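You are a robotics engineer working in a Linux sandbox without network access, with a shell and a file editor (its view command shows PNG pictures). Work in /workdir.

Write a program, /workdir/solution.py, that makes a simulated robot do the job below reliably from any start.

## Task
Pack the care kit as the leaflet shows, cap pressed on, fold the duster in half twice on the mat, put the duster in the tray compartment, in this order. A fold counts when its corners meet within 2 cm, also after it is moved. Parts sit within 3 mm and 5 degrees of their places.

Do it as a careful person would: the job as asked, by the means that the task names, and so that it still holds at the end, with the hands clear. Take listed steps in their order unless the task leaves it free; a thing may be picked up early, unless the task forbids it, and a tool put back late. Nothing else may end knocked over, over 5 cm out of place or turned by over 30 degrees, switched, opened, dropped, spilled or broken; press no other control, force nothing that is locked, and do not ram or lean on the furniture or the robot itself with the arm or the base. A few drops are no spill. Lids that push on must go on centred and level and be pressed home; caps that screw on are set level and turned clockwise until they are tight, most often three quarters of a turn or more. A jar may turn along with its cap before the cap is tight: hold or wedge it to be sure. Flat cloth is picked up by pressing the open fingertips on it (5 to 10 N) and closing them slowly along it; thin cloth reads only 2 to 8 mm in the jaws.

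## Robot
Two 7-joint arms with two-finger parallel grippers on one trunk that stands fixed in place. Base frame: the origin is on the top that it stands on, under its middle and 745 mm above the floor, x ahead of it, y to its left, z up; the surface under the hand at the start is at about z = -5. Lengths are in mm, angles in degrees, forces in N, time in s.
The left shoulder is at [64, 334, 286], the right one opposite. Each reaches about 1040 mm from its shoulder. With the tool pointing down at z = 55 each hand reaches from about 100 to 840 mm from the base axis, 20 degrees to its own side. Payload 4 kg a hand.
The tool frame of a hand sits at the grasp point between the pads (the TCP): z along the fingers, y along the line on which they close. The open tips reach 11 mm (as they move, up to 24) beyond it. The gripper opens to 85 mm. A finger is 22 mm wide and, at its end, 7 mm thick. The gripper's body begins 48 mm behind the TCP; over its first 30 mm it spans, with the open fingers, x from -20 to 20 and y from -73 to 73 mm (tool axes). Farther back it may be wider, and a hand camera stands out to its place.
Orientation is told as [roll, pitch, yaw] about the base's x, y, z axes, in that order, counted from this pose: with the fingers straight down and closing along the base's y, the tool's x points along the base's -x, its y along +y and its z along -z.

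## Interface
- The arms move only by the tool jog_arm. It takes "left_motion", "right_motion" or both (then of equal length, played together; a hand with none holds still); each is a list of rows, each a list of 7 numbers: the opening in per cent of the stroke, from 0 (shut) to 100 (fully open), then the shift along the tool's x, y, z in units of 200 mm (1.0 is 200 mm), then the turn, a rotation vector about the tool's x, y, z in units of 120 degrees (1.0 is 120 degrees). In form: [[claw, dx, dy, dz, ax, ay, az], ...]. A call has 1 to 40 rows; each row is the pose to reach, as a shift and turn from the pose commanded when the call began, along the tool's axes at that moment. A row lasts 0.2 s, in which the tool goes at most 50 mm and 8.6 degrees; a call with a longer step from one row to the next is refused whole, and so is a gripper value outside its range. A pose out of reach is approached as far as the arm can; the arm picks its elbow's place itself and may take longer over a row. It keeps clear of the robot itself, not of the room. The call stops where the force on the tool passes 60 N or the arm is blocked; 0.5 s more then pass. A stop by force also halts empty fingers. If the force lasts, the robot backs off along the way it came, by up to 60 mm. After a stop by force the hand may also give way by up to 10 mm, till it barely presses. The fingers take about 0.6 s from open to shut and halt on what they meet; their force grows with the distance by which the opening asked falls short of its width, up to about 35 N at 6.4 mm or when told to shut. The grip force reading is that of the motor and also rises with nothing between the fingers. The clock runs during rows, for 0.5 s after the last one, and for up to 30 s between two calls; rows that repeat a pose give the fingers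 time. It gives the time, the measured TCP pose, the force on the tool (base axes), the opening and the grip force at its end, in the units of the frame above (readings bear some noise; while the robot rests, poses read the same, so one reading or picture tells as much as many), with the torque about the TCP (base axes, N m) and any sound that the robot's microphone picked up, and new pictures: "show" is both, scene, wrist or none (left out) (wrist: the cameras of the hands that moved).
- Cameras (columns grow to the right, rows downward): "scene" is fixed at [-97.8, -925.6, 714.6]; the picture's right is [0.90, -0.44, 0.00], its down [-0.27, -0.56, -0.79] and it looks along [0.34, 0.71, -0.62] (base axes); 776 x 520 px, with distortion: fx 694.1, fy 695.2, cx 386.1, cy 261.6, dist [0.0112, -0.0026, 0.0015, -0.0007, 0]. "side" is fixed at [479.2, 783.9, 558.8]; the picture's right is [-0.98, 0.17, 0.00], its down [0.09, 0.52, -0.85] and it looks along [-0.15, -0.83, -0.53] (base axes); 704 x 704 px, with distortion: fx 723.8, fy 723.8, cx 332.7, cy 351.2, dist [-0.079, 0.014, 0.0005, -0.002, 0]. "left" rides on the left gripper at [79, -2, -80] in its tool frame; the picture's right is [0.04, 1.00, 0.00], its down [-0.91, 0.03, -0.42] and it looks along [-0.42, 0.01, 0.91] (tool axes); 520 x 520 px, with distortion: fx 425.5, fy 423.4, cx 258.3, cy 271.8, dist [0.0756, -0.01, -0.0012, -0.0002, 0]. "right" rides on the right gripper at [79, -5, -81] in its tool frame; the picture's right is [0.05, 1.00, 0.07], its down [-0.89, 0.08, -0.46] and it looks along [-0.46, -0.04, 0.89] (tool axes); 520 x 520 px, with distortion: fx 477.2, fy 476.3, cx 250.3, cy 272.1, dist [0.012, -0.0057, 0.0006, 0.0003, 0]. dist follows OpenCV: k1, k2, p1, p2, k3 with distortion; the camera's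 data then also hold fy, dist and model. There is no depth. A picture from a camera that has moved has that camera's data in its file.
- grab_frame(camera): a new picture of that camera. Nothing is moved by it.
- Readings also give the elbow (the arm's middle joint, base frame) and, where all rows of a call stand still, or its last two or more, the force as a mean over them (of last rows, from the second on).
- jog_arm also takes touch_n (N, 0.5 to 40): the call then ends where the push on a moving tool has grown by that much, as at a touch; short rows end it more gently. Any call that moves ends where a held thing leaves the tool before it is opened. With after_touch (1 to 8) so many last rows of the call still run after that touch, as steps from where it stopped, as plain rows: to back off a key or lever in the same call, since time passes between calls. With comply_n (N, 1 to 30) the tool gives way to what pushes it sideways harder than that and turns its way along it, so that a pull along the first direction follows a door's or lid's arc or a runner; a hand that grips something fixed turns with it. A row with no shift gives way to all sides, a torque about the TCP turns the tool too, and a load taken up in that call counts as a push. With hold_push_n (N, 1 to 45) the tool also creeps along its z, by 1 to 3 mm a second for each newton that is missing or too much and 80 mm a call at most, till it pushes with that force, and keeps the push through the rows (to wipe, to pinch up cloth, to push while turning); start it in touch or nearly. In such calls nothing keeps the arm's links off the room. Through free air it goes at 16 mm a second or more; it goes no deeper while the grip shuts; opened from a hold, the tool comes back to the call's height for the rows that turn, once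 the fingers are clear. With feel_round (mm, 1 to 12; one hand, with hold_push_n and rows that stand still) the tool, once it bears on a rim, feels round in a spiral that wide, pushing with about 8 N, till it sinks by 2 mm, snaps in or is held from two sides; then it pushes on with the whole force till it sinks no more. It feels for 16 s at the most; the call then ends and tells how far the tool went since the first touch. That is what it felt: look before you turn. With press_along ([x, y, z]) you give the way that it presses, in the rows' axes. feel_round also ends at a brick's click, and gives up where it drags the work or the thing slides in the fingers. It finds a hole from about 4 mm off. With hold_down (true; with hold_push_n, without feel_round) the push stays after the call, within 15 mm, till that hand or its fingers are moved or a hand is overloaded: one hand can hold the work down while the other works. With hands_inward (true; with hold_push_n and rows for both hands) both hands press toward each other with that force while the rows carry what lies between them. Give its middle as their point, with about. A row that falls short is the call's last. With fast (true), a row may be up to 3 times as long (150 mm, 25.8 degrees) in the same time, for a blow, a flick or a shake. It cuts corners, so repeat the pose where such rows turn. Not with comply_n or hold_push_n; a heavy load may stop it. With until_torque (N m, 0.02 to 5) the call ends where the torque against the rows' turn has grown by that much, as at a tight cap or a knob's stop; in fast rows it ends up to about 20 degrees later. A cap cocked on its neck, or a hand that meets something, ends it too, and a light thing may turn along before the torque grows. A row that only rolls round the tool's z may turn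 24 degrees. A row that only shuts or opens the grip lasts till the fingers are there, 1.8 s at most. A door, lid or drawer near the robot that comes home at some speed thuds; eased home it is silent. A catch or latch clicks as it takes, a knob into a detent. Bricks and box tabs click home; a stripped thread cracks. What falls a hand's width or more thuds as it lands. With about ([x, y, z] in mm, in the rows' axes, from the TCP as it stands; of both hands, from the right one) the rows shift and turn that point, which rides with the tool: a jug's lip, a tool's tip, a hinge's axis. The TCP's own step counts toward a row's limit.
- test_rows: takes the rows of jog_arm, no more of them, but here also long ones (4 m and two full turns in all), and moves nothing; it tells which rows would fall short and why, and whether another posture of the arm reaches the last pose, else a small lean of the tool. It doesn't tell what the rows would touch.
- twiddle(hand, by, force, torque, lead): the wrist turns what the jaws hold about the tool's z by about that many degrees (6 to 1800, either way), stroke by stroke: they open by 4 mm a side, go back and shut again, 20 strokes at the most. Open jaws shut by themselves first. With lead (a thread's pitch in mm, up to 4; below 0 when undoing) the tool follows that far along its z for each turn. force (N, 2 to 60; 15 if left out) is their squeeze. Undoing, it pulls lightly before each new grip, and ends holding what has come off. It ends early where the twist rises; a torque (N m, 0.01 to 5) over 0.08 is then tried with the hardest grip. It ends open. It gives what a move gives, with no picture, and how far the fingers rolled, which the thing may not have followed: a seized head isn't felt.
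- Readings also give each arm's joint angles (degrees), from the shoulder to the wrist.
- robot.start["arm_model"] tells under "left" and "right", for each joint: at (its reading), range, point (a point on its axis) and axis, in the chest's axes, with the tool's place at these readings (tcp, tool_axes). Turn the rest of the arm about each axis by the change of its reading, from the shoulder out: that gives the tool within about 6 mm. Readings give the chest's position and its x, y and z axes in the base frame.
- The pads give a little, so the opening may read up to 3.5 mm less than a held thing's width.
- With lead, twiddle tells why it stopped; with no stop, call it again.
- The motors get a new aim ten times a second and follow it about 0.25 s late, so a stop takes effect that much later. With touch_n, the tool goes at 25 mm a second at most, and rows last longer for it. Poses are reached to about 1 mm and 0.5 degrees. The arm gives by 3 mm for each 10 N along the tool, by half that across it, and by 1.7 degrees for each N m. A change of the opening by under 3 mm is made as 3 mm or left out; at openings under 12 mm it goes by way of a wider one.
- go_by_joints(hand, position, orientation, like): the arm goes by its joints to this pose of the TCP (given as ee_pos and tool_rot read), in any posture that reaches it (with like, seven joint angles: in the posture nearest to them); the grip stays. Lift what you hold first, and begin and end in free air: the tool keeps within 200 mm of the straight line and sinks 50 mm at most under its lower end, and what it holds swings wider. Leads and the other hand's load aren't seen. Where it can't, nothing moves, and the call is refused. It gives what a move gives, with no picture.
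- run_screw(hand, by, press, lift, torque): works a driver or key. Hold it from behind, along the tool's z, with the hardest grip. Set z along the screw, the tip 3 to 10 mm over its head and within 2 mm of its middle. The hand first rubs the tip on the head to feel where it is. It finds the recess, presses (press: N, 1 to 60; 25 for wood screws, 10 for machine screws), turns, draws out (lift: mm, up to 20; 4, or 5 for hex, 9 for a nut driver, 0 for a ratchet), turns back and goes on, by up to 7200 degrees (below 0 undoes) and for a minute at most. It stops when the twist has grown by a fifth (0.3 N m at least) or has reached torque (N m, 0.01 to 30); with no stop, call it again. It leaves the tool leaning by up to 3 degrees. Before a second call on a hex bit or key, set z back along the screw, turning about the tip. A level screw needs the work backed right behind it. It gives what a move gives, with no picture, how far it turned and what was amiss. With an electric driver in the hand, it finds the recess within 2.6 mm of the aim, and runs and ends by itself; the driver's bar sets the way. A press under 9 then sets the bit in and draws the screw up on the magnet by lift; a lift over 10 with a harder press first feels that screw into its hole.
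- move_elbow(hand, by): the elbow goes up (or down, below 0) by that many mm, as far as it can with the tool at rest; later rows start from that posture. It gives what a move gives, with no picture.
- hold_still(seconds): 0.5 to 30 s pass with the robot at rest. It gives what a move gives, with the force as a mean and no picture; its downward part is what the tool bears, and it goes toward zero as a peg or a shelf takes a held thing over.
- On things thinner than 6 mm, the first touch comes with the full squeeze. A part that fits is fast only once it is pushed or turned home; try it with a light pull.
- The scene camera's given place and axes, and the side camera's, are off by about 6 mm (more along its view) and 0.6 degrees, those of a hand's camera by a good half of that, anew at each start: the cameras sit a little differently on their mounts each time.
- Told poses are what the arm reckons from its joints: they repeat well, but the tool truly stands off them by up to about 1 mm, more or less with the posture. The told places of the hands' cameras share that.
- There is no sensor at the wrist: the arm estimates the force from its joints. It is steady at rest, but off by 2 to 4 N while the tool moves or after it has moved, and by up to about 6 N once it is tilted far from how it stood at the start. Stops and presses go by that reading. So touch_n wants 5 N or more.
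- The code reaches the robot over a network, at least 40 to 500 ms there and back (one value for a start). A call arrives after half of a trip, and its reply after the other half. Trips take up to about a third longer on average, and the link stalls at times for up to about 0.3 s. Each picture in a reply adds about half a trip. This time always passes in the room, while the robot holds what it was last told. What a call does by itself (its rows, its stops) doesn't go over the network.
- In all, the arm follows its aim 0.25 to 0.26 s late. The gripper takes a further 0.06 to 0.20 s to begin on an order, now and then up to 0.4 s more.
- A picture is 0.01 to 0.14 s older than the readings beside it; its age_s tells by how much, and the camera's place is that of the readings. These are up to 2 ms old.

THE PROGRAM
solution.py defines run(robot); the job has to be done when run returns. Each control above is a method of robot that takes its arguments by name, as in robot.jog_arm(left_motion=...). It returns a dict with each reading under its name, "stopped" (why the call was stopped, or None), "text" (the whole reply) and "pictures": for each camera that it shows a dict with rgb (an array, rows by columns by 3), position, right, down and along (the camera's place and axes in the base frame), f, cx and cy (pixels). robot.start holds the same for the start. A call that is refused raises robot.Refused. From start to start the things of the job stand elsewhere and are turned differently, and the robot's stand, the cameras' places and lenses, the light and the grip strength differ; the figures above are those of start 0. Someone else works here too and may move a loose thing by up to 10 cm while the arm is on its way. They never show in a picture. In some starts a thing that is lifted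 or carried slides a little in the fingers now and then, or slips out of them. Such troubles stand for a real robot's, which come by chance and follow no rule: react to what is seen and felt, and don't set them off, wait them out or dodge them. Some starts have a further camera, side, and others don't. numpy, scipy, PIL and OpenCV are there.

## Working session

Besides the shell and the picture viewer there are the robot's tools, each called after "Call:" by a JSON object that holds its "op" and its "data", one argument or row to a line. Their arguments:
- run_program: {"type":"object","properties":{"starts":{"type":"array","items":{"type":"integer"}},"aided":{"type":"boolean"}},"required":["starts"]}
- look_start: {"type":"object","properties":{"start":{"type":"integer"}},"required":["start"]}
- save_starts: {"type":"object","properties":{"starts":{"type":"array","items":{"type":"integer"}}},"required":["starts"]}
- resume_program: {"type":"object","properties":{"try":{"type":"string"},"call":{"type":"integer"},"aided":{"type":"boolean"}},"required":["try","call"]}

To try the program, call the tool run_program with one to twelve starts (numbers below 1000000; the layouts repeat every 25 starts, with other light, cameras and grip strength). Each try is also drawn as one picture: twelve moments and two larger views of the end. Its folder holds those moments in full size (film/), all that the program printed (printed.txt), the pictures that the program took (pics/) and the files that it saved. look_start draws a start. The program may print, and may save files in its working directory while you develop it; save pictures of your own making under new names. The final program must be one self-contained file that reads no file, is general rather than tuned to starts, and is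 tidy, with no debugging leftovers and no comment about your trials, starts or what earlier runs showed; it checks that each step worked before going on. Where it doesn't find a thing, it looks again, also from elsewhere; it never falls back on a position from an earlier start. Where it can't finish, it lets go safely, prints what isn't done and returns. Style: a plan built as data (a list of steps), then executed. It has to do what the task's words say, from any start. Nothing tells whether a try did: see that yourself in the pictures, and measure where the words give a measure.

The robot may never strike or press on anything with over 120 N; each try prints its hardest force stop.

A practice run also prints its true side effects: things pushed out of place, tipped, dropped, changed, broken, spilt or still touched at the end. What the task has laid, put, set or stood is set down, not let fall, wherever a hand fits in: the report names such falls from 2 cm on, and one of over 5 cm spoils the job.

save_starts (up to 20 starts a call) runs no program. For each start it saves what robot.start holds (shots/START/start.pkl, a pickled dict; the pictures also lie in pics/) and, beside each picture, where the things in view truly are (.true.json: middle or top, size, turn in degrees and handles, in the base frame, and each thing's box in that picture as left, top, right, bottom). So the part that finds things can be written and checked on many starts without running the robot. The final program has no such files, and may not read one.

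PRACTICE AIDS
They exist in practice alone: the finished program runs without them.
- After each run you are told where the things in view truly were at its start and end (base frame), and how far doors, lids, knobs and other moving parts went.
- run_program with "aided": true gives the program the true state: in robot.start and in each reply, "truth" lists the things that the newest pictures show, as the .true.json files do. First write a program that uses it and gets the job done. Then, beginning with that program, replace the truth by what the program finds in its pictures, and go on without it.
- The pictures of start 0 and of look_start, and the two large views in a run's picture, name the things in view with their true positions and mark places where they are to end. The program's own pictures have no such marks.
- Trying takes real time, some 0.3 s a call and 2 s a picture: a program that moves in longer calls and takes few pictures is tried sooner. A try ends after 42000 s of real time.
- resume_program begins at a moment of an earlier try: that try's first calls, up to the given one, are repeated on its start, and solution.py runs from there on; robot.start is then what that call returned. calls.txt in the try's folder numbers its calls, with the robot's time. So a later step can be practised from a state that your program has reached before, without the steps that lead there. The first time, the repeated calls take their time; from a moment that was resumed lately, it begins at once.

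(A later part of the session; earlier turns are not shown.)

Call:
{"op": "run_program", "data": {
  "starts": [508,509,510,511,512,513,514,515,516,518,519,524]
}}

```text
start 508: the program ran to its end; ended at 587 s after 300 calls; force stops 0; side effects: none; picture: runs/123_start508/film.png
truly, at the start (base frame, mm): small wax tin middle [415.0, -442.0, 8.0], turned 125.0 degrees; cork block middle [124.0, -414.0, 11.0], turned -153.0 degrees; oil bottle middle [373.0, -249.0, 36.0], turned -129.0 degrees; wax brush middle [315.0, -349.0, 43.0], turned -86.0 degrees; beech wax stick middle [365.0, -346.0, 28.0], turned -86.0 degrees; walnut wax stick middle [265.0, -352.0, 28.0], turned -86.0 degrees; white wax stick middle [414.0, -342.0, 28.0], turned -86.0 degrees; bottle cap middle [658.0, -276.0, 3.0], turned -31.0 degrees; duster middle [357.0, 227.0, -2.0], its own corners [[186.0, 318.0, -2.0], [261.0, 58.0, -2.0], [528.0, 135.0, -2.0], [453.0, 395.0, -2.0]], 99% lying open; mat top [352.0, 205.0, -3.0], turned -86.0 degrees; tray compartment top [445.0, -99.0, 0.0], turned -85.0 degrees; leaflet middle [659.0, 20.0, 127.0], turned -86.0 degrees; wooden tray middle [375.0, -105.0, 9.0], turned -85.0 degrees
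truly, at the end (base frame, mm): small wax tin middle [305.0, -50.0, 24.0], turned -169.0 degrees; cork block middle [124.0, -414.0, 11.0], turned -153.0 degrees; oil bottle middle [373.0, -249.0, 36.0], turned -129.0 degrees; wax brush middle [315.0, -349.0, 43.0], turned -86.0 degrees; beech wax stick middle [365.0, -346.0, 28.0], turned -86.0 degrees; walnut wax stick middle [265.0, -352.0, 28.0], turned -86.0 degrees; white wax stick middle [414.0, -342.0, 28.0], turned -86.0 degrees; bottle cap middle [658.0, -276.0, 3.0], turned -31.0 degrees; duster middle [357.0, 227.0, -2.0], its own corners [[186.0, 318.0, -2.0], [261.0, 58.0, -2.0], [528.0, 135.0, -2.0], [453.0, 395.0, -2.0]], 99% lying open; mat top [352.0, 205.0, -3.0], turned -86.0 degrees; tray compartment top [445.0, -99.0, 0.0], turned -85.0 degrees; wooden tray middle [375.0, -105.0, 9.0], turned -85.0 degrees
pack the cork block: the fingers met something above the cork block
pack the cork block: the fingers met something above the cork block
pack the cork block: the fingers met something above the cork block
pack the cork block: the fingers met something above the cork block
pack the cork block: the fingers met something above the cork block
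pack the cork block: the fingers met something above the cork block
Not done: pack the cork block; pack the oil bottle; pack the bottle cap; pack the white wax stick; pack the walnut wax stick; pack the beech wax stick; pack the wax brush; fold the duster in half; check the first fold; fold the duster in half again; square up and check the second fold; put the duster in the compartment; check the duster in the compartment; take the hands clear

start 509: the program ran to its end; ended at 1114 s after 506 calls; force stops 0; side effects: none; picture: runs/123_start509/film.png
truly, at the start (base frame, mm): small wax tin middle [484.0, -245.0, 5.0], turned 139.0 degrees; cork block middle [506.0, -357.0, 8.0], turned 81.0 degrees; oil bottle middle [183.0, -347.0, 33.0], turned -44.0 degrees; wax brush middle [437.0, -322.0, 40.0], turned -83.0 degrees; beech wax stick middle [337.0, -334.0, 25.0], turned -83.0 degrees; walnut wax stick middle [288.0, -340.0, 25.0], turned -83.0 degrees; white wax stick middle [387.0, -328.0, 25.0], turned -83.0 degrees; bottle cap middle [122.0, -196.0, 0.0], turned -53.0 degrees; duster middle [348.0, 238.0, -5.0], its own corners [[173.0, 320.0, -5.0], [261.0, 65.0, -5.0], [524.0, 155.0, -5.0], [435.0, 411.0, -5.0]], 99% lying open; mat top [347.0, 221.0, -6.0], turned -83.0 degrees; tray compartment top [458.0, -97.0, -3.0], turned -78.0 degrees; leaflet middle [663.0, 52.0, 124.0], turned -83.0 degrees; wooden tray middle [389.0, -112.0, 6.0], turned -78.0 degrees
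truly, at the end (base frame, mm): small wax tin middle [312.0, -67.0, 21.0], turned 171.0 degrees; cork block middle [335.0, -127.0, 20.0], turned -78.0 degrees; oil bottle middle [344.0, -189.0, 39.0], turned 28.0 degrees; wax brush middle [248.0, -72.0, 42.0], turned -28.0 degrees; beech wax stick middle [257.0, -116.0, 27.0], turned -28.0 degrees; walnut wax stick middle [266.0, -161.0, 27.0], turned -27.0 degrees; white wax stick middle [277.0, -206.0, 27.0], turned -47.0 degrees; bottle cap middle [344.0, -189.0, 78.0], turned -104.0 degrees; duster middle [455.0, -91.0, 0.0], its own corners [[379.0, -37.0, -2.0], [380.0, -35.0, -1.0], [379.0, -37.0, -1.0], [380.0, -47.0, -2.0]], 26% lying open; mat top [347.0, 221.0, -6.0], turned -83.0 degrees; tray compartment top [458.0, -97.0, -3.0], turned -78.0 degrees

start 510: the program ran to its end; ended at 1177 s after 547 calls; force stops 0; side effects: none; picture: runs/123_start510/film.png
truly, at the start (base frame, mm): small wax tin middle [209.0, -405.0, 10.0], turned 169.0 degrees; cork block middle [277.0, -437.0, 13.0], turned -106.0 degrees; oil bottle middle [94.0, -238.0, 38.0], turned -163.0 degrees; wax brush middle [226.0, -324.0, 45.0], turned -92.0 degrees; beech wax stick middle [276.0, -326.0, 30.0], turned -92.0 degrees; walnut wax stick middle [375.0, -329.0, 30.0], turned -92.0 degrees; white wax stick middle [325.0, -327.0, 30.0], turned -92.0 degrees; bottle cap middle [571.0, -228.0, 5.0], turned 144.0 degrees; duster middle [355.0, 252.0, 1.0], its own corners [[203.0, 372.0, 0.0], [230.0, 103.0, 0.0], [506.0, 130.0, 0.0], [479.0, 400.0, 0.0]], 98% lying open; mat top [369.0, 222.0, -1.0], turned -92.0 degrees; tray compartment top [423.0, -126.0, 2.0], turned -95.0 degrees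; leaflet middle [655.0, 26.0, 129.0], turned -92.0 degrees; wooden tray middle [353.0, -120.0, 11.0], turned -95.0 degrees
truly, at the end (base frame, mm): small wax tin middle [292.0, -54.0, 26.0], turned -108.0 degrees; cork block middle [296.0, -117.0, 25.0], turned 85.0 degrees; oil bottle middle [287.0, -179.0, 44.0], turned 173.0 degrees; wax brush middle [229.0, -39.0, 47.0], turned -34.0 degrees; beech wax stick middle [226.0, -85.0, 32.0], turned -34.0 degrees; walnut wax stick middle [222.0, -131.0, 32.0], turned -34.0 degrees; white wax stick middle [217.0, -176.0, 32.0], turned -54.0 degrees; bottle cap middle [287.0, -179.0, 83.0], turned -160.0 degrees; duster middle [420.0, -123.0, 6.0], its own corners [[362.0, -53.0, 4.0], [364.0, -47.0, 4.0], [363.0, -48.0, 5.0], [361.0, -58.0, 3.0]], 26% lying open; mat top [369.0, 222.0, -1.0], turned -92.0 degrees; tray compartment top [423.0, -126.0, 2.0], turned -95.0 degrees

start 511: the program ran to its end; ended at 895 s after 479 calls; force stops 0; side effects: none; picture: runs/123_start511/film.png
truly, at the start (base frame, mm): small wax tin middle [157.0, -412.0, 13.0], turned -25.0 degrees; cork block middle [260.0, -516.0, 16.0], turned -180.0 degrees; oil bottle middle [401.0, -535.0, 41.0], turned -59.0 degrees; wax brush middle [425.0, -431.0, 48.0], turned -86.0 degrees; beech wax stick middle [375.0, -435.0, 33.0], turned -86.0 degrees; walnut wax stick middle [276.0, -442.0, 33.0], turned -86.0 degrees; white wax stick middle [325.0, -439.0, 33.0], turned -86.0 degrees; bottle cap middle [596.0, -407.0, 7.0], turned 150.0 degrees; duster middle [351.0, 134.0, 3.0], its own corners [[195.0, 248.0, 2.0], [233.0, -20.0, 2.0], [508.0, 19.0, 2.0], [470.0, 287.0, 2.0]], 99% lying open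; mat top [358.0, 116.0, 2.0], turned -86.0 degrees; tray compartment top [445.0, -186.0, 5.0], turned -86.0 degrees; leaflet middle [666.0, -66.0, 131.0], turned -86.0 degrees; wooden tray middle [375.0, -191.0, 14.0], turned -86.0 degrees
truly, at the end (base frame, mm): small wax tin middle [304.0, -135.0, 29.0], turned 46.0 degrees; cork block middle [319.0, -198.0, 28.0], turned -86.0 degrees; oil bottle middle [320.0, -261.0, 47.0], turned 26.0 degrees; wax brush middle [241.0, -131.0, 50.0], turned -16.0 degrees; beech wax stick middle [243.0, -177.0, 35.0], turned -26.0 degrees; walnut wax stick middle [247.0, -223.0, 35.0], turned -16.0 degrees; white wax stick middle [250.0, -269.0, 35.0], turned -46.0 degrees; bottle cap middle [320.0, -261.0, 85.0], turned 174.0 degrees; duster middle [445.0, -181.0, 8.0], its own corners [[377.0, -118.0, 6.0], [380.0, -115.0, 7.0], [378.0, -116.0, 7.0], [377.0, -123.0, 5.0]], 26% lying open; mat top [358.0, 116.0, 2.0], turned -86.0 degrees; tray compartment top [445.0, -186.0, 5.0], turned -86.0 degrees

start 512: the program ran to its end; ended at 1196 s after 566 calls; force stops 0; side effects: none; picture: runs/123_start512/film.png
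truly, at the start (base frame, mm): small wax tin middle [677.0, -493.0, 12.0], turned -166.0 degrees; cork block middle [427.0, -532.0, 15.0], turned -44.0 degrees; oil bottle middle [730.0, -245.0, 40.0], turned -137.0 degrees; wax brush middle [602.0, -433.0, 47.0], turned -43.0 degrees; beech wax stick middle [670.0, -360.0, 32.0], turned -43.0 degrees; walnut wax stick middle [636.0, -397.0, 32.0], turned -43.0 degrees; white wax stick middle [568.0, -470.0, 32.0], turned -43.0 degrees; bottle cap middle [778.0, -207.0, 7.0], turned -150.0 degrees; duster middle [266.0, -37.0, 2.0], its own corners [[75.0, -70.0, 2.0], [293.0, -229.0, 2.0], [458.0, -6.0, 2.0], [239.0, 155.0, 2.0]], 99% lying open; mat top [248.0, -6.0, 1.0], turned -43.0 degrees; tray compartment top [532.0, -178.0, 4.0], turned -41.0 degrees; leaflet middle [598.0, 72.0, 131.0], turned -43.0 degrees; wooden tray middle [485.0, -230.0, 13.0], turned -41.0 degrees
truly, at the end (base frame, mm): small wax tin middle [398.0, -239.0, 28.0], turned -127.0 degrees; cork block middle [452.0, -274.0, 27.0], turned -41.0 degrees; oil bottle middle [496.0, -318.0, 46.0], turned -158.0 degrees; wax brush middle [348.0, -282.0, 49.0], turned -21.0 degrees; beech wax stick middle [383.0, -312.0, 34.0], turned -40.0 degrees; walnut wax stick middle [417.0, -343.0, 34.0], turned -53.0 degrees; white wax stick middle [452.0, -373.0, 34.0], turned -52.0 degrees; bottle cap middle [497.0, -318.0, 86.0], turned -162.0 degrees; duster middle [528.0, -175.0, 7.0], its own corners [[434.0, -178.0, 6.0], [434.0, -176.0, 6.0], [435.0, -177.0, 7.0], [440.0, -184.0, 5.0]], 27% lying open; mat top [248.0, -6.0, 1.0], turned -43.0 degrees; tray compartment top [532.0, -177.0, 4.0], turned -41.0 degrees

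start 513: the program ran to its end; ended at 909 s after 520 calls; force stops 0; side effects: none; picture: runs/123_start513/film.png
truly, at the start (base frame, mm): small wax tin middle [505.0, -286.0, 9.0], turned 139.0 degrees; cork block middle [318.0, -450.0, 12.0], turned -162.0 degrees; oil bottle middle [430.0, -429.0, 37.0], turned 116.0 degrees; wax brush middle [215.0, -343.0, 44.0], turned -91.0 degrees; beech wax stick middle [365.0, -344.0, 29.0], turned -91.0 degrees; walnut wax stick middle [265.0, -343.0, 29.0], turned -91.0 degrees; white wax stick middle [315.0, -344.0, 29.0], turned -91.0 degrees; bottle cap middle [592.0, -298.0, 4.0], turned 109.0 degrees; duster middle [338.0, 182.0, -1.0], its own corners [[178.0, 289.0, -1.0], [226.0, 23.0, -1.0], [499.0, 72.0, -1.0], [451.0, 339.0, -1.0]], 99% lying open; mat top [346.0, 206.0, -2.0], turned -91.0 degrees; tray compartment top [408.0, -125.0, 1.0], turned -90.0 degrees; leaflet middle [637.0, -2.0, 128.0], turned -91.0 degrees; wooden tray middle [338.0, -125.0, 10.0], turned -90.0 degrees
truly, at the end (base frame, mm): small wax tin middle [272.0, -64.0, 25.0], turned 176.0 degrees; cork block middle [281.0, -127.0, 24.0], turned -90.0 degrees; oil bottle middle [278.0, -191.0, 43.0], turned 176.0 degrees; wax brush middle [208.0, -55.0, 46.0], turned -30.0 degrees; beech wax stick middle [207.0, -102.0, 31.0], turned -29.0 degrees; walnut wax stick middle [208.0, -147.0, 31.0], turned -40.0 degrees; white wax stick middle [207.0, -194.0, 31.0], turned -50.0 degrees; bottle cap middle [278.0, -191.0, 82.0], turned 136.0 degrees; duster middle [406.0, -118.0, 4.0], its own corners [[345.0, -47.0, 2.0], [345.0, -47.0, 3.0], [344.0, -47.0, 4.0], [344.0, -57.0, 2.0]], 26% lying open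; mat top [346.0, 206.0, -2.0], turned -91.0 degrees; tray compartment top [408.0, -125.0, 1.0], turned -90.0 degrees

start 514: the program ran to its end; ended at 966 s after 520 calls; force stops 0; side effects: none; picture: runs/123_start514/film.png
truly, at the start (base frame, mm): small wax tin middle [377.0, -545.0, 9.0], turned 91.0 degrees; cork block middle [79.0, -551.0, 12.0], turned 15.0 degrees; oil bottle middle [3.0, -605.0, 37.0], turned 145.0 degrees; wax brush middle [262.0, -620.0, 44.0], turned -94.0 degrees; beech wax stick middle [163.0, -614.0, 29.0], turned -94.0 degrees; walnut wax stick middle [212.0, -617.0, 29.0], turned -94.0 degrees; white wax stick middle [312.0, -623.0, 29.0], turned -94.0 degrees; bottle cap middle [387.0, -707.0, 3.0], turned 7.0 degrees; duster middle [315.0, -97.0, -1.0], its own corners [[176.0, 37.0, -2.0], [176.0, -233.0, -2.0], [454.0, -233.0, -2.0], [454.0, 39.0, -2.0]], 99% lying open; mat top [321.0, -73.0, -2.0], turned -94.0 degrees; tray compartment top [377.0, -400.0, 1.0], turned -96.0 degrees; leaflet middle [602.0, -296.0, 127.0], turned -94.0 degrees; wooden tray middle [307.0, -393.0, 10.0], turned -96.0 degrees
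truly, at the end (base frame, mm): small wax tin middle [247.0, -327.0, 25.0], turned 140.0 degrees; cork block middle [251.0, -390.0, 24.0], turned 84.0 degrees; oil bottle middle [241.0, -452.0, 43.0], turned -171.0 degrees; wax brush middle [184.0, -311.0, 46.0], turned -45.0 degrees; beech wax stick middle [179.0, -357.0, 31.0], turned -36.0 degrees; walnut wax stick middle [175.0, -403.0, 31.0], turned 55.0 degrees; white wax stick middle [171.0, -448.0, 31.0], turned -76.0 degrees; bottle cap middle [241.0, -452.0, 81.0], turned 21.0 degrees; duster middle [377.0, -393.0, 3.0], its own corners [[322.0, -317.0, 2.0], [323.0, -316.0, 2.0], [323.0, -316.0, 4.0], [320.0, -329.0, 1.0]], 27% lying open; mat top [321.0, -73.0, -2.0], turned -94.0 degrees; tray compartment top [377.0, -400.0, 1.0], turned -96.0 degrees

start 515: the program ran to its end; ended at 1143 s after 518 calls; force stops 0; side effects: none; picture: runs/123_start515/film.png
truly, at the start (base frame, mm): small wax tin middle [273.0, -333.0, 6.0], turned -3.0 degrees; cork block middle [442.0, -377.0, 9.0], turned 138.0 degrees; oil bottle middle [611.0, -395.0, 34.0], turned 23.0 degrees; wax brush middle [394.0, -405.0, 41.0], turned -87.0 degrees; beech wax stick middle [244.0, -413.0, 26.0], turned -87.0 degrees; walnut wax stick middle [344.0, -408.0, 26.0], turned -87.0 degrees; white wax stick middle [294.0, -411.0, 26.0], turned -87.0 degrees; bottle cap middle [86.0, -409.0, 0.0], turned -18.0 degrees; duster middle [336.0, 127.0, -4.0], its own corners [[183.0, 246.0, -5.0], [212.0, -23.0, -5.0], [488.0, 6.0, -5.0], [460.0, 276.0, -5.0]], 100% lying open; mat top [337.0, 143.0, -5.0], turned -87.0 degrees; tray compartment top [426.0, -170.0, -2.0], turned -87.0 degrees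; leaflet middle [641.0, -42.0, 124.0], turned -87.0 degrees; wooden tray middle [356.0, -174.0, 7.0], turned -87.0 degrees
truly, at the end (base frame, mm): small wax tin middle [287.0, -116.0, 22.0], turned 71.0 degrees; cork block middle [300.0, -179.0, 21.0], turned -87.0 degrees; oil bottle middle [300.0, -242.0, 40.0], turned 86.0 degrees; wax brush middle [223.0, -110.0, 43.0], turned -27.0 degrees; beech wax stick middle [226.0, -156.0, 28.0], turned -17.0 degrees; walnut wax stick middle [228.0, -202.0, 28.0], turned -28.0 degrees; white wax stick middle [230.0, -248.0, 28.0], turned -48.0 degrees; bottle cap middle [300.0, -242.0, 78.0], turned 96.0 degrees; duster middle [424.0, -169.0, 1.0], its own corners [[359.0, -103.0, -1.0], [359.0, -102.0, 0.0], [357.0, -103.0, 1.0], [359.0, -108.0, -2.0]], 26% lying open; mat top [337.0, 143.0, -5.0], turned -87.0 degrees; tray compartment top [426.0, -170.0, -2.0], turned -87.0 degrees

start 516: the program ran to its end; ended at 855 s after 497 calls; force stops 0; side effects: none; picture: runs/123_start516/film.png
truly, at the start (base frame, mm): small wax tin middle [210.0, -667.0, 11.0], turned 131.0 degrees; cork block middle [379.0, -515.0, 14.0], turned 151.0 degrees; oil bottle middle [508.0, -544.0, 39.0], turned -63.0 degrees; wax brush middle [237.0, -578.0, 46.0], turned -91.0 degrees; beech wax stick middle [337.0, -580.0, 31.0], turned -91.0 degrees; walnut wax stick middle [387.0, -580.0, 31.0], turned -91.0 degrees; white wax stick middle [287.0, -579.0, 31.0], turned -91.0 degrees; bottle cap middle [109.0, -485.0, 5.0], turned 130.0 degrees; duster middle [362.0, -45.0, 1.0], its own corners [[204.0, 66.0, 0.0], [246.0, -201.0, 0.0], [520.0, -158.0, 0.0], [478.0, 110.0, 0.0]], 99% lying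 open; mat top [368.0, -30.0, 0.0], turned -91.0 degrees; tray compartment top [430.0, -341.0, 3.0], turned -91.0 degrees; leaflet middle [652.0, -207.0, 129.0], turned -92.0 degrees
truly, at the end (base frame, mm): small wax tin middle [296.0, -278.0, 27.0], turned -149.0 degrees; cork block middle [304.0, -342.0, 26.0], turned 89.0 degrees; oil bottle middle [300.0, -404.0, 45.0], turned -104.0 degrees; wax brush middle [232.0, -268.0, 48.0], turned 0.0 degrees; beech wax stick middle [231.0, -314.0, 33.0], turned -40.0 degrees; walnut wax stick middle [230.0, -360.0, 33.0], turned -61.0 degrees; white wax stick middle [229.0, -407.0, 33.0], turned -81.0 degrees; bottle cap middle [300.0, -404.0, 83.0], turned 179.0 degrees; duster middle [434.0, -334.0, 6.0], its own corners [[377.0, -260.0, 4.0], [379.0, -257.0, 5.0], [379.0, -259.0, 6.0], [376.0, -267.0, 3.0]], 27% lying open; mat top [368.0, -30.0, 0.0], turned -91.0 degrees; tray compartment top [430.0, -341.0, 3.0], turned -91.0 degrees

start 518: the program ran to its end; ended at 950 s after 540 calls; force stops 0; side effects: none; picture: runs/123_start518/film.png
truly, at the start (base frame, mm): small wax tin middle [519.0, -257.0, 7.0], turned -101.0 degrees; cork block middle [213.0, -293.0, 10.0], turned 66.0 degrees; oil bottle middle [359.0, -273.0, 35.0], turned 131.0 degrees; wax brush middle [185.0, -344.0, 42.0], turned -88.0 degrees; beech wax stick middle [335.0, -340.0, 27.0], turned -88.0 degrees; walnut wax stick middle [235.0, -343.0, 27.0], turned -88.0 degrees; white wax stick middle [285.0, -341.0, 27.0], turned -88.0 degrees; bottle cap middle [392.0, -395.0, 2.0], turned 71.0 degrees; duster middle [309.0, 195.0, -3.0], its own corners [[151.0, 307.0, -3.0], [192.0, 40.0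, -3.0], [466.0, 82.0, -3.0], [425.0, 350.0, -3.0]], 99% lying open; mat top [294.0, 209.0, -4.0], turned -88.0 degrees; tray compartment top [376.0, -118.0, -1.0], turned -95.0 degrees; leaflet middle [594.0, 13.0, 126.0], turned -88.0 degrees; wooden tray middle [306.0, -113.0, 8.0], turned -95.0 degrees
truly, at the end (base frame, mm): small wax tin middle [245.0, -47.0, 23.0], turned 21.0 degrees; cork block middle [251.0, -112.0, 22.0], turned 85.0 degrees; oil bottle middle [242.0, -173.0, 41.0], turned 167.0 degrees; wax brush middle [183.0, -33.0, 44.0], turned -15.0 degrees; beech wax stick middle [179.0, -79.0, 29.0], turned -38.0 degrees; walnut wax stick middle [175.0, -124.0, 29.0], turned -15.0 degrees; white wax stick middle [172.0, -170.0, 29.0], turned -45.0 degrees; bottle cap middle [242.0, -173.0, 80.0], turned 122.0 degrees; duster middle [378.0, -111.0, 2.0], its own corners [[323.0, -34.0, 1.0], [326.0, -34.0, 1.0], [325.0, -34.0, 2.0], [322.0, -43.0, 0.0]], 27% lying open; mat top [294.0, 209.0, -4.0], turned -88.0 degrees; tray compartment top [376.0, -118.0, -1.0], turned -95.0 degrees

start 519: the program ran to its end; ended at 881 s after 499 calls; force stops 0; side effects: none; picture: runs/123_start519/film.png
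truly, at the start (base frame, mm): small wax tin middle [415.0, -424.0, 5.0], turned 115.0 degrees; cork block middle [595.0, -327.0, 8.0], turned -140.0 degrees; oil bottle middle [173.0, -186.0, 33.0], turned -149.0 degrees; wax brush middle [275.0, -368.0, 40.0], turned -87.0 degrees; beech wax stick middle [425.0, -359.0, 25.0], turned -87.0 degrees; walnut wax stick middle [325.0, -365.0, 25.0], turned -87.0 degrees; white wax stick middle [375.0, -362.0, 25.0], turned -87.0 degrees; bottle cap middle [131.0, -292.0, 0.0], turned 50.0 degrees; duster middle [356.0, 206.0, -4.0], its own corners [[195.0, 313.0, -5.0], [244.0, 47.0, -5.0], [517.0, 96.0, -5.0], [469.0, 363.0, -5.0]], 99% lying open; mat top [366.0, 188.0, -6.0], turned -87.0 degrees; tray compartment top [460.0, -106.0, -3.0], turned -86.0 degrees; leaflet middle [669.0, -17.0, 124.0], turned -87.0 degrees; wooden tray middle [390.0, -112.0, 6.0], turned -86.0 degrees
truly, at the end (base frame, mm): small wax tin middle [319.0, -57.0, 21.0], turned -141.0 degrees; cork block middle [334.0, -118.0, 20.0], turned -86.0 degrees; oil bottle middle [336.0, -183.0, 39.0], turned -145.0 degrees; wax brush middle [255.0, -53.0, 42.0], turned -26.0 degrees; beech wax stick middle [258.0, -98.0, 27.0], turned -26.0 degrees; walnut wax stick middle [263.0, -145.0, 27.0], turned -35.0 degrees; white wax stick middle [266.0, -190.0, 27.0], turned -45.0 degrees; bottle cap middle [336.0, -183.0, 78.0], turned 74.0 degrees; duster middle [457.0, -99.0, 0.0], its own corners [[389.0, -36.0, -2.0], [388.0, -36.0, -1.0], [389.0, -35.0, 1.0], [389.0, -45.0, -2.0]], 26% lying open; mat top [366.0, 188.0, -6.0], turned -87.0 degrees; tray compartment top [460.0, -106.0, -3.0], turned -86.0 degrees

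start 524: the program ran to its end; ended at 1068 s after 544 calls; force stops 0; side effects: none; picture: runs/123_start524/film.png
truly, at the start (base frame, mm): small wax tin middle [454.0, -326.0, 6.0], turned -38.0 degrees; cork block middle [390.0, -493.0, 9.0], turned -175.0 degrees; oil bottle middle [381.0, -287.0, 34.0], turned 4.0 degrees; wax brush middle [269.0, -361.0, 41.0], turned -93.0 degrees; beech wax stick middle [319.0, -364.0, 26.0], turned -93.0 degrees; walnut wax stick middle [219.0, -358.0, 26.0], turned -93.0 degrees; white wax stick middle [369.0, -366.0, 26.0], turned -93.0 degrees; bottle cap middle [3.0, -241.0, 0.0], turned 21.0 degrees; duster middle [369.0, 156.0, -4.0], its own corners [[217.0, 274.0, -5.0], [245.0, 6.0, -5.0], [522.0, 35.0, -5.0], [493.0, 304.0, -5.0]], 99% lying open; mat top [372.0, 185.0, -5.0], turned -93.0 degrees; tray compartment top [433.0, -139.0, -2.0], turned -91.0 degrees; leaflet middle [655.0, -35.0, 124.0], turned -93.0 degrees; wooden tray middle [363.0, -137.0, 7.0], turned -91.0 degrees
truly, at the end (base frame, mm): small wax tin middle [297.0, -77.0, 22.0], turned 20.0 degrees; cork block middle [307.0, -139.0, 21.0], turned -91.0 degrees; oil bottle middle [301.0, -202.0, 40.0], turned 42.0 degrees; wax brush middle [234.0, -66.0, 43.0], turned -21.0 degrees; beech wax stick middle [233.0, -112.0, 28.0], turned -41.0 degrees; walnut wax stick middle [233.0, -157.0, 28.0], turned -31.0 degrees; white wax stick middle [231.0, -204.0, 28.0], turned -51.0 degrees; bottle cap middle [301.0, -202.0, 78.0], turned -72.0 degrees; duster middle [433.0, -132.0, 1.0], its own corners [[373.0, -62.0, -1.0], [371.0, -61.0, 0.0], [371.0, -61.0, 1.0], [372.0, -68.0, -2.0]], 26% lying open;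 mat top [372.0, 185.0, -5.0], turned -93.0 degrees; tray compartment top [433.0, -139.0, -2.0], turned -91.0 degrees
```

View /workdir/runs/123_start508/film.png

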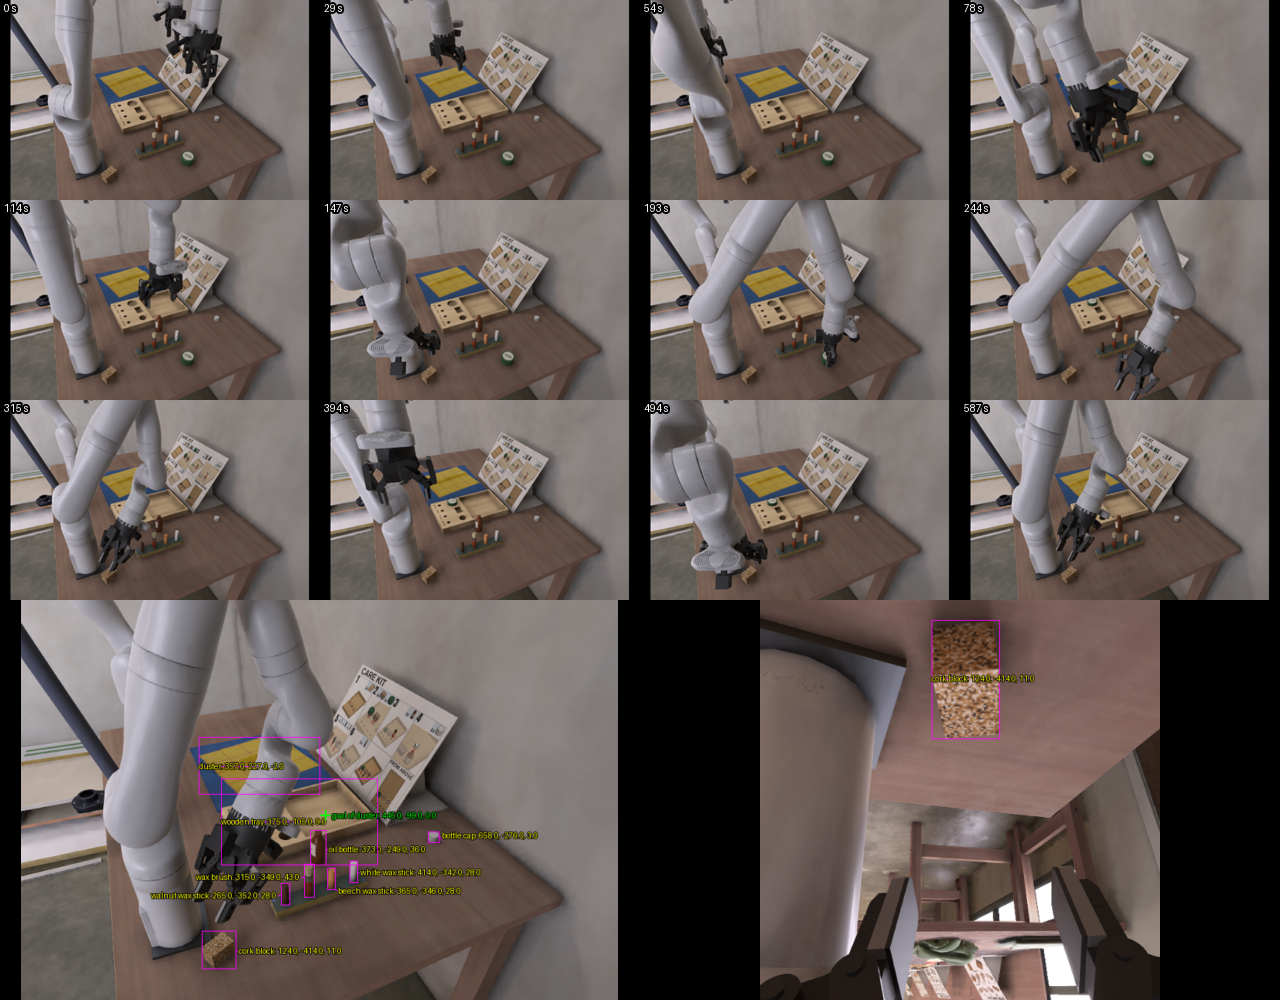

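```bash
cd /workdir && ls src && wc -l src/*.py && grep -n "met something above" -r src/*.py && ls runs/123_start508 runs/123_start508/pics | head -150 && sed -n 1,140p runs/123_start508/calls.txt | cut -c1-220
```

```text
a_base.py
b_arm.py
c_see.py
d_things.py
e_bench.py
f_pack.py
g_cloth.py
h_fold.py
z_plan.py
  146 src/a_base.py
  274 src/b_arm.py
  308 src/c_see.py
  143 src/d_things.py
  288 src/e_bench.py
  417 src/f_pack.py
  140 src/g_cloth.py
  194 src/h_fold.py
   63 src/z_plan.py
 1973 total
src/f_pack.py:247:        raise Trouble(f"the fingers met something above the {part.name}")
runs/123_start508:
calls.txt
film
film.png
pics
printed.txt
solution.py

runs/123_start508/pics:
000_left.json
000_left.png
000_right.json
000_right.png
000_scene.json
000_scene.png
000_side.json
000_side.png
001_left.json
001_left.png
002_right.json
002_right.png
008_right.json
008_right.png
011_right.json
011_right.png
015_right.json
015_right.png
019_right.json
019_right.png
023_right.json
023_right.png
027_right.json
027_right.png
031_right.json
031_right.png
035_right.json
035_right.png
039_right.json
039_right.png
042_right.json
042_right.png
046_right.json
046_right.png
049_right.json
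049_right.png
053_right.json
053_right.png
056_right.json
056_right.png
060_right.json
060_right.png
063_right.json
063_right.png
067_right.json
067_right.png
070_right.json
070_right.png
074_right.json
074_right.png
078_right.json
078_right.png
082_right.json
082_right.png
086_right.json
086_right.png
090_right.json
090_right.png
094_right.json
094_right.png
098_right.json
098_right.png
101_right.json
101_right.png
105_right.json
105_right.png
108_right.json
108_right.png
114_right.json
114_right.png
118_right.json
118_right.png
122_right.json
122_right.png
131_right.json
131_right.png
141_right.json
141_right.png
151_right.json
151_right.png
154_right.json
154_right.png
160_right.json
160_right.png
174_right.json
174_right.png
177_right.json
177_right.png
183_right.json
183_right.png
189_right.json
189_right.png
192_right.json
192_right.png
197_right.json
197_right.png
207_right.json
207_right.png
211_right.json
211_right.png
216_right.json
216_right.png
222_right.json
222_right.png
225_right.json
225_right.png
230_right.json
230_right.png
244_right.json
244_right.png
247_right.json
247_right.png
252_right.json
252_right.png
258_right.json
258_right.png
261_right.json
261_right.png
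266_right.json
266_right.png
279_right.json
279_right.png
282_right.json
282_right.png
288_right.json
288_right.png
294_right.json
294_right.png
297_right.json
297_right.png
301_right.json
301_right.png
313_right.json
313_right.png
316_right.json
316_right.png
321_right.json
321_right.png
327_right.json
327_right.png
330_right.json
1 0.1 s grab_frame
2 0.2 s grab_frame
3 8.2 s go_by_joints
4 16.5 s go_by_joints
5 17.3 s jog_arm
6 17.4 s grab_frame
7 19.9 s go_by_joints
8 20.7 s jog_arm
9 20.8 s grab_frame
10 23.3 s go_by_joints
11 24.1 s jog_arm
12 24.2 s grab_frame
13 28.0 s go_by_joints
14 28.8 s jog_arm
15 28.9 s grab_frame
16 34.6 s go_by_joints
17 35.4 s jog_arm
18 35.5 s grab_frame
19 41.0 s go_by_joints
20 41.8 s jog_arm
21 41.9 s grab_frame
22 47.4 s go_by_joints
23 48.2 s jog_arm
24 48.3 s grab_frame
25 54.4 s go_by_joints
26 55.1 s jog_arm
27 55.2 s grab_frame
28 58.9 s go_by_joints
29 59.7 s jog_arm
30 59.8 s grab_frame
31 62.0 s go_by_joints
32 62.9 s jog_arm
33 62.9 s grab_frame
34 65.2 s go_by_joints
35 66.0 s jog_arm
36 66.1 s grab_frame
37 68.4 s go_by_joints
38 69.2 s jog_arm
39 69.3 s grab_frame
40 71.6 s go_by_joints
41 72.4 s jog_arm
42 72.5 s grab_frame
43 74.8 s go_by_joints
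44 75.5 s jog_arm
45 75.6 s grab_frame
46 77.9 s go_by_joints
47 78.7 s jog_arm
48 78.8 s grab_frame
49 81.1 s go_by_joints
50 81.9 s jog_arm
51 82.0 s grab_frame
52 84.5 s go_by_joints
53 85.3 s jog_arm
54 85.4 s grab_frame
55 87.7 s go_by_joints
56 88.5 s jog_arm
57 88.6 s grab_frame
58 95.5 s go_by_joints
59 96.2 s jog_arm
60 96.3 s grab_frame
61 104.5 s go_by_joints
62 105.3 s jog_arm
63 105.4 s grab_frame
64 113.9 s go_by_joints
65 114.7 s jog_arm
66 114.8 s grab_frame
67 123.0 s go_by_joints
68 123.8 s jog_arm
69 123.9 s grab_frame
70 132.1 s go_by_joints
71 132.9 s jog_arm
72 133.0 s grab_frame
73 138.7 s go_by_joints
74 139.4 s jog_arm
75 139.6 s grab_frame
76 146.0 s go_by_joints
77 146.8 s jog_arm
78 146.9 s grab_frame
79 149.9 s go_by_joints
80 150.7 s jog_arm
81 150.8 s grab_frame
82 157.9 s go_by_joints
83 158.7 s jog_arm
84 158.8 s grab_frame
85 164.4 s go_by_joints
86 165.2 s jog_arm
87 165.3 s grab_frame
88 167.8 s go_by_joints
89 173.6 s go_by_joints
90 174.7 s go_by_joints
91 175.5 s jog_arm
92 175.6 s grab_frame
93 182.2 s go_by_joints
94 183.0 s jog_arm
95 183.1 s grab_frame
96 184.8 s jog_arm
97 188.8 s go_by_joints
98 189.6 s jog_arm
99 189.7 s grab_frame
100 190.7 s jog_arm
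101 193.3 s jog_arm
102 195.9 s jog_arm
103 197.3 s jog_arm
104 198.7 s jog_arm
105 200.1 s jog_arm
106 201.9 s jog_arm
107 202.0 s grab_frame
108 204.8 s jog_arm
109 212.4 s jog_arm
110 214.2 s jog_arm
111 215.1 s jog_arm
112 216.3 s jog_arm
113 217.3 s jog_arm
114 218.3 s jog_arm
115 218.4 s grab_frame
116 219.7 s jog_arm
117 220.7 s jog_arm
118 223.6 s jog_arm
119 225.4 s jog_arm
120 226.8 s jog_arm
121 228.4 s jog_arm
122 230.6 s go_by_joints
123 231.4 s jog_arm
124 231.5 s grab_frame
125 235.8 s go_by_joints
126 236.5 s jog_arm
127 236.6 s grab_frame
128 240.1 s jog_arm
129 244.4 s go_by_joints
130 246.6 s go_by_joints
131 247.4 s jog_arm
132 247.5 s grab_frame
133 248.6 s jog_arm
134 249.6 s jog_arm
135 250.6 s jog_arm
136 251.6 s jog_arm
137 254.4 s jog_arm
138 255.8 s jog_arm
139 257.0 s jog_arm
140 258.4 s jog_arm
```

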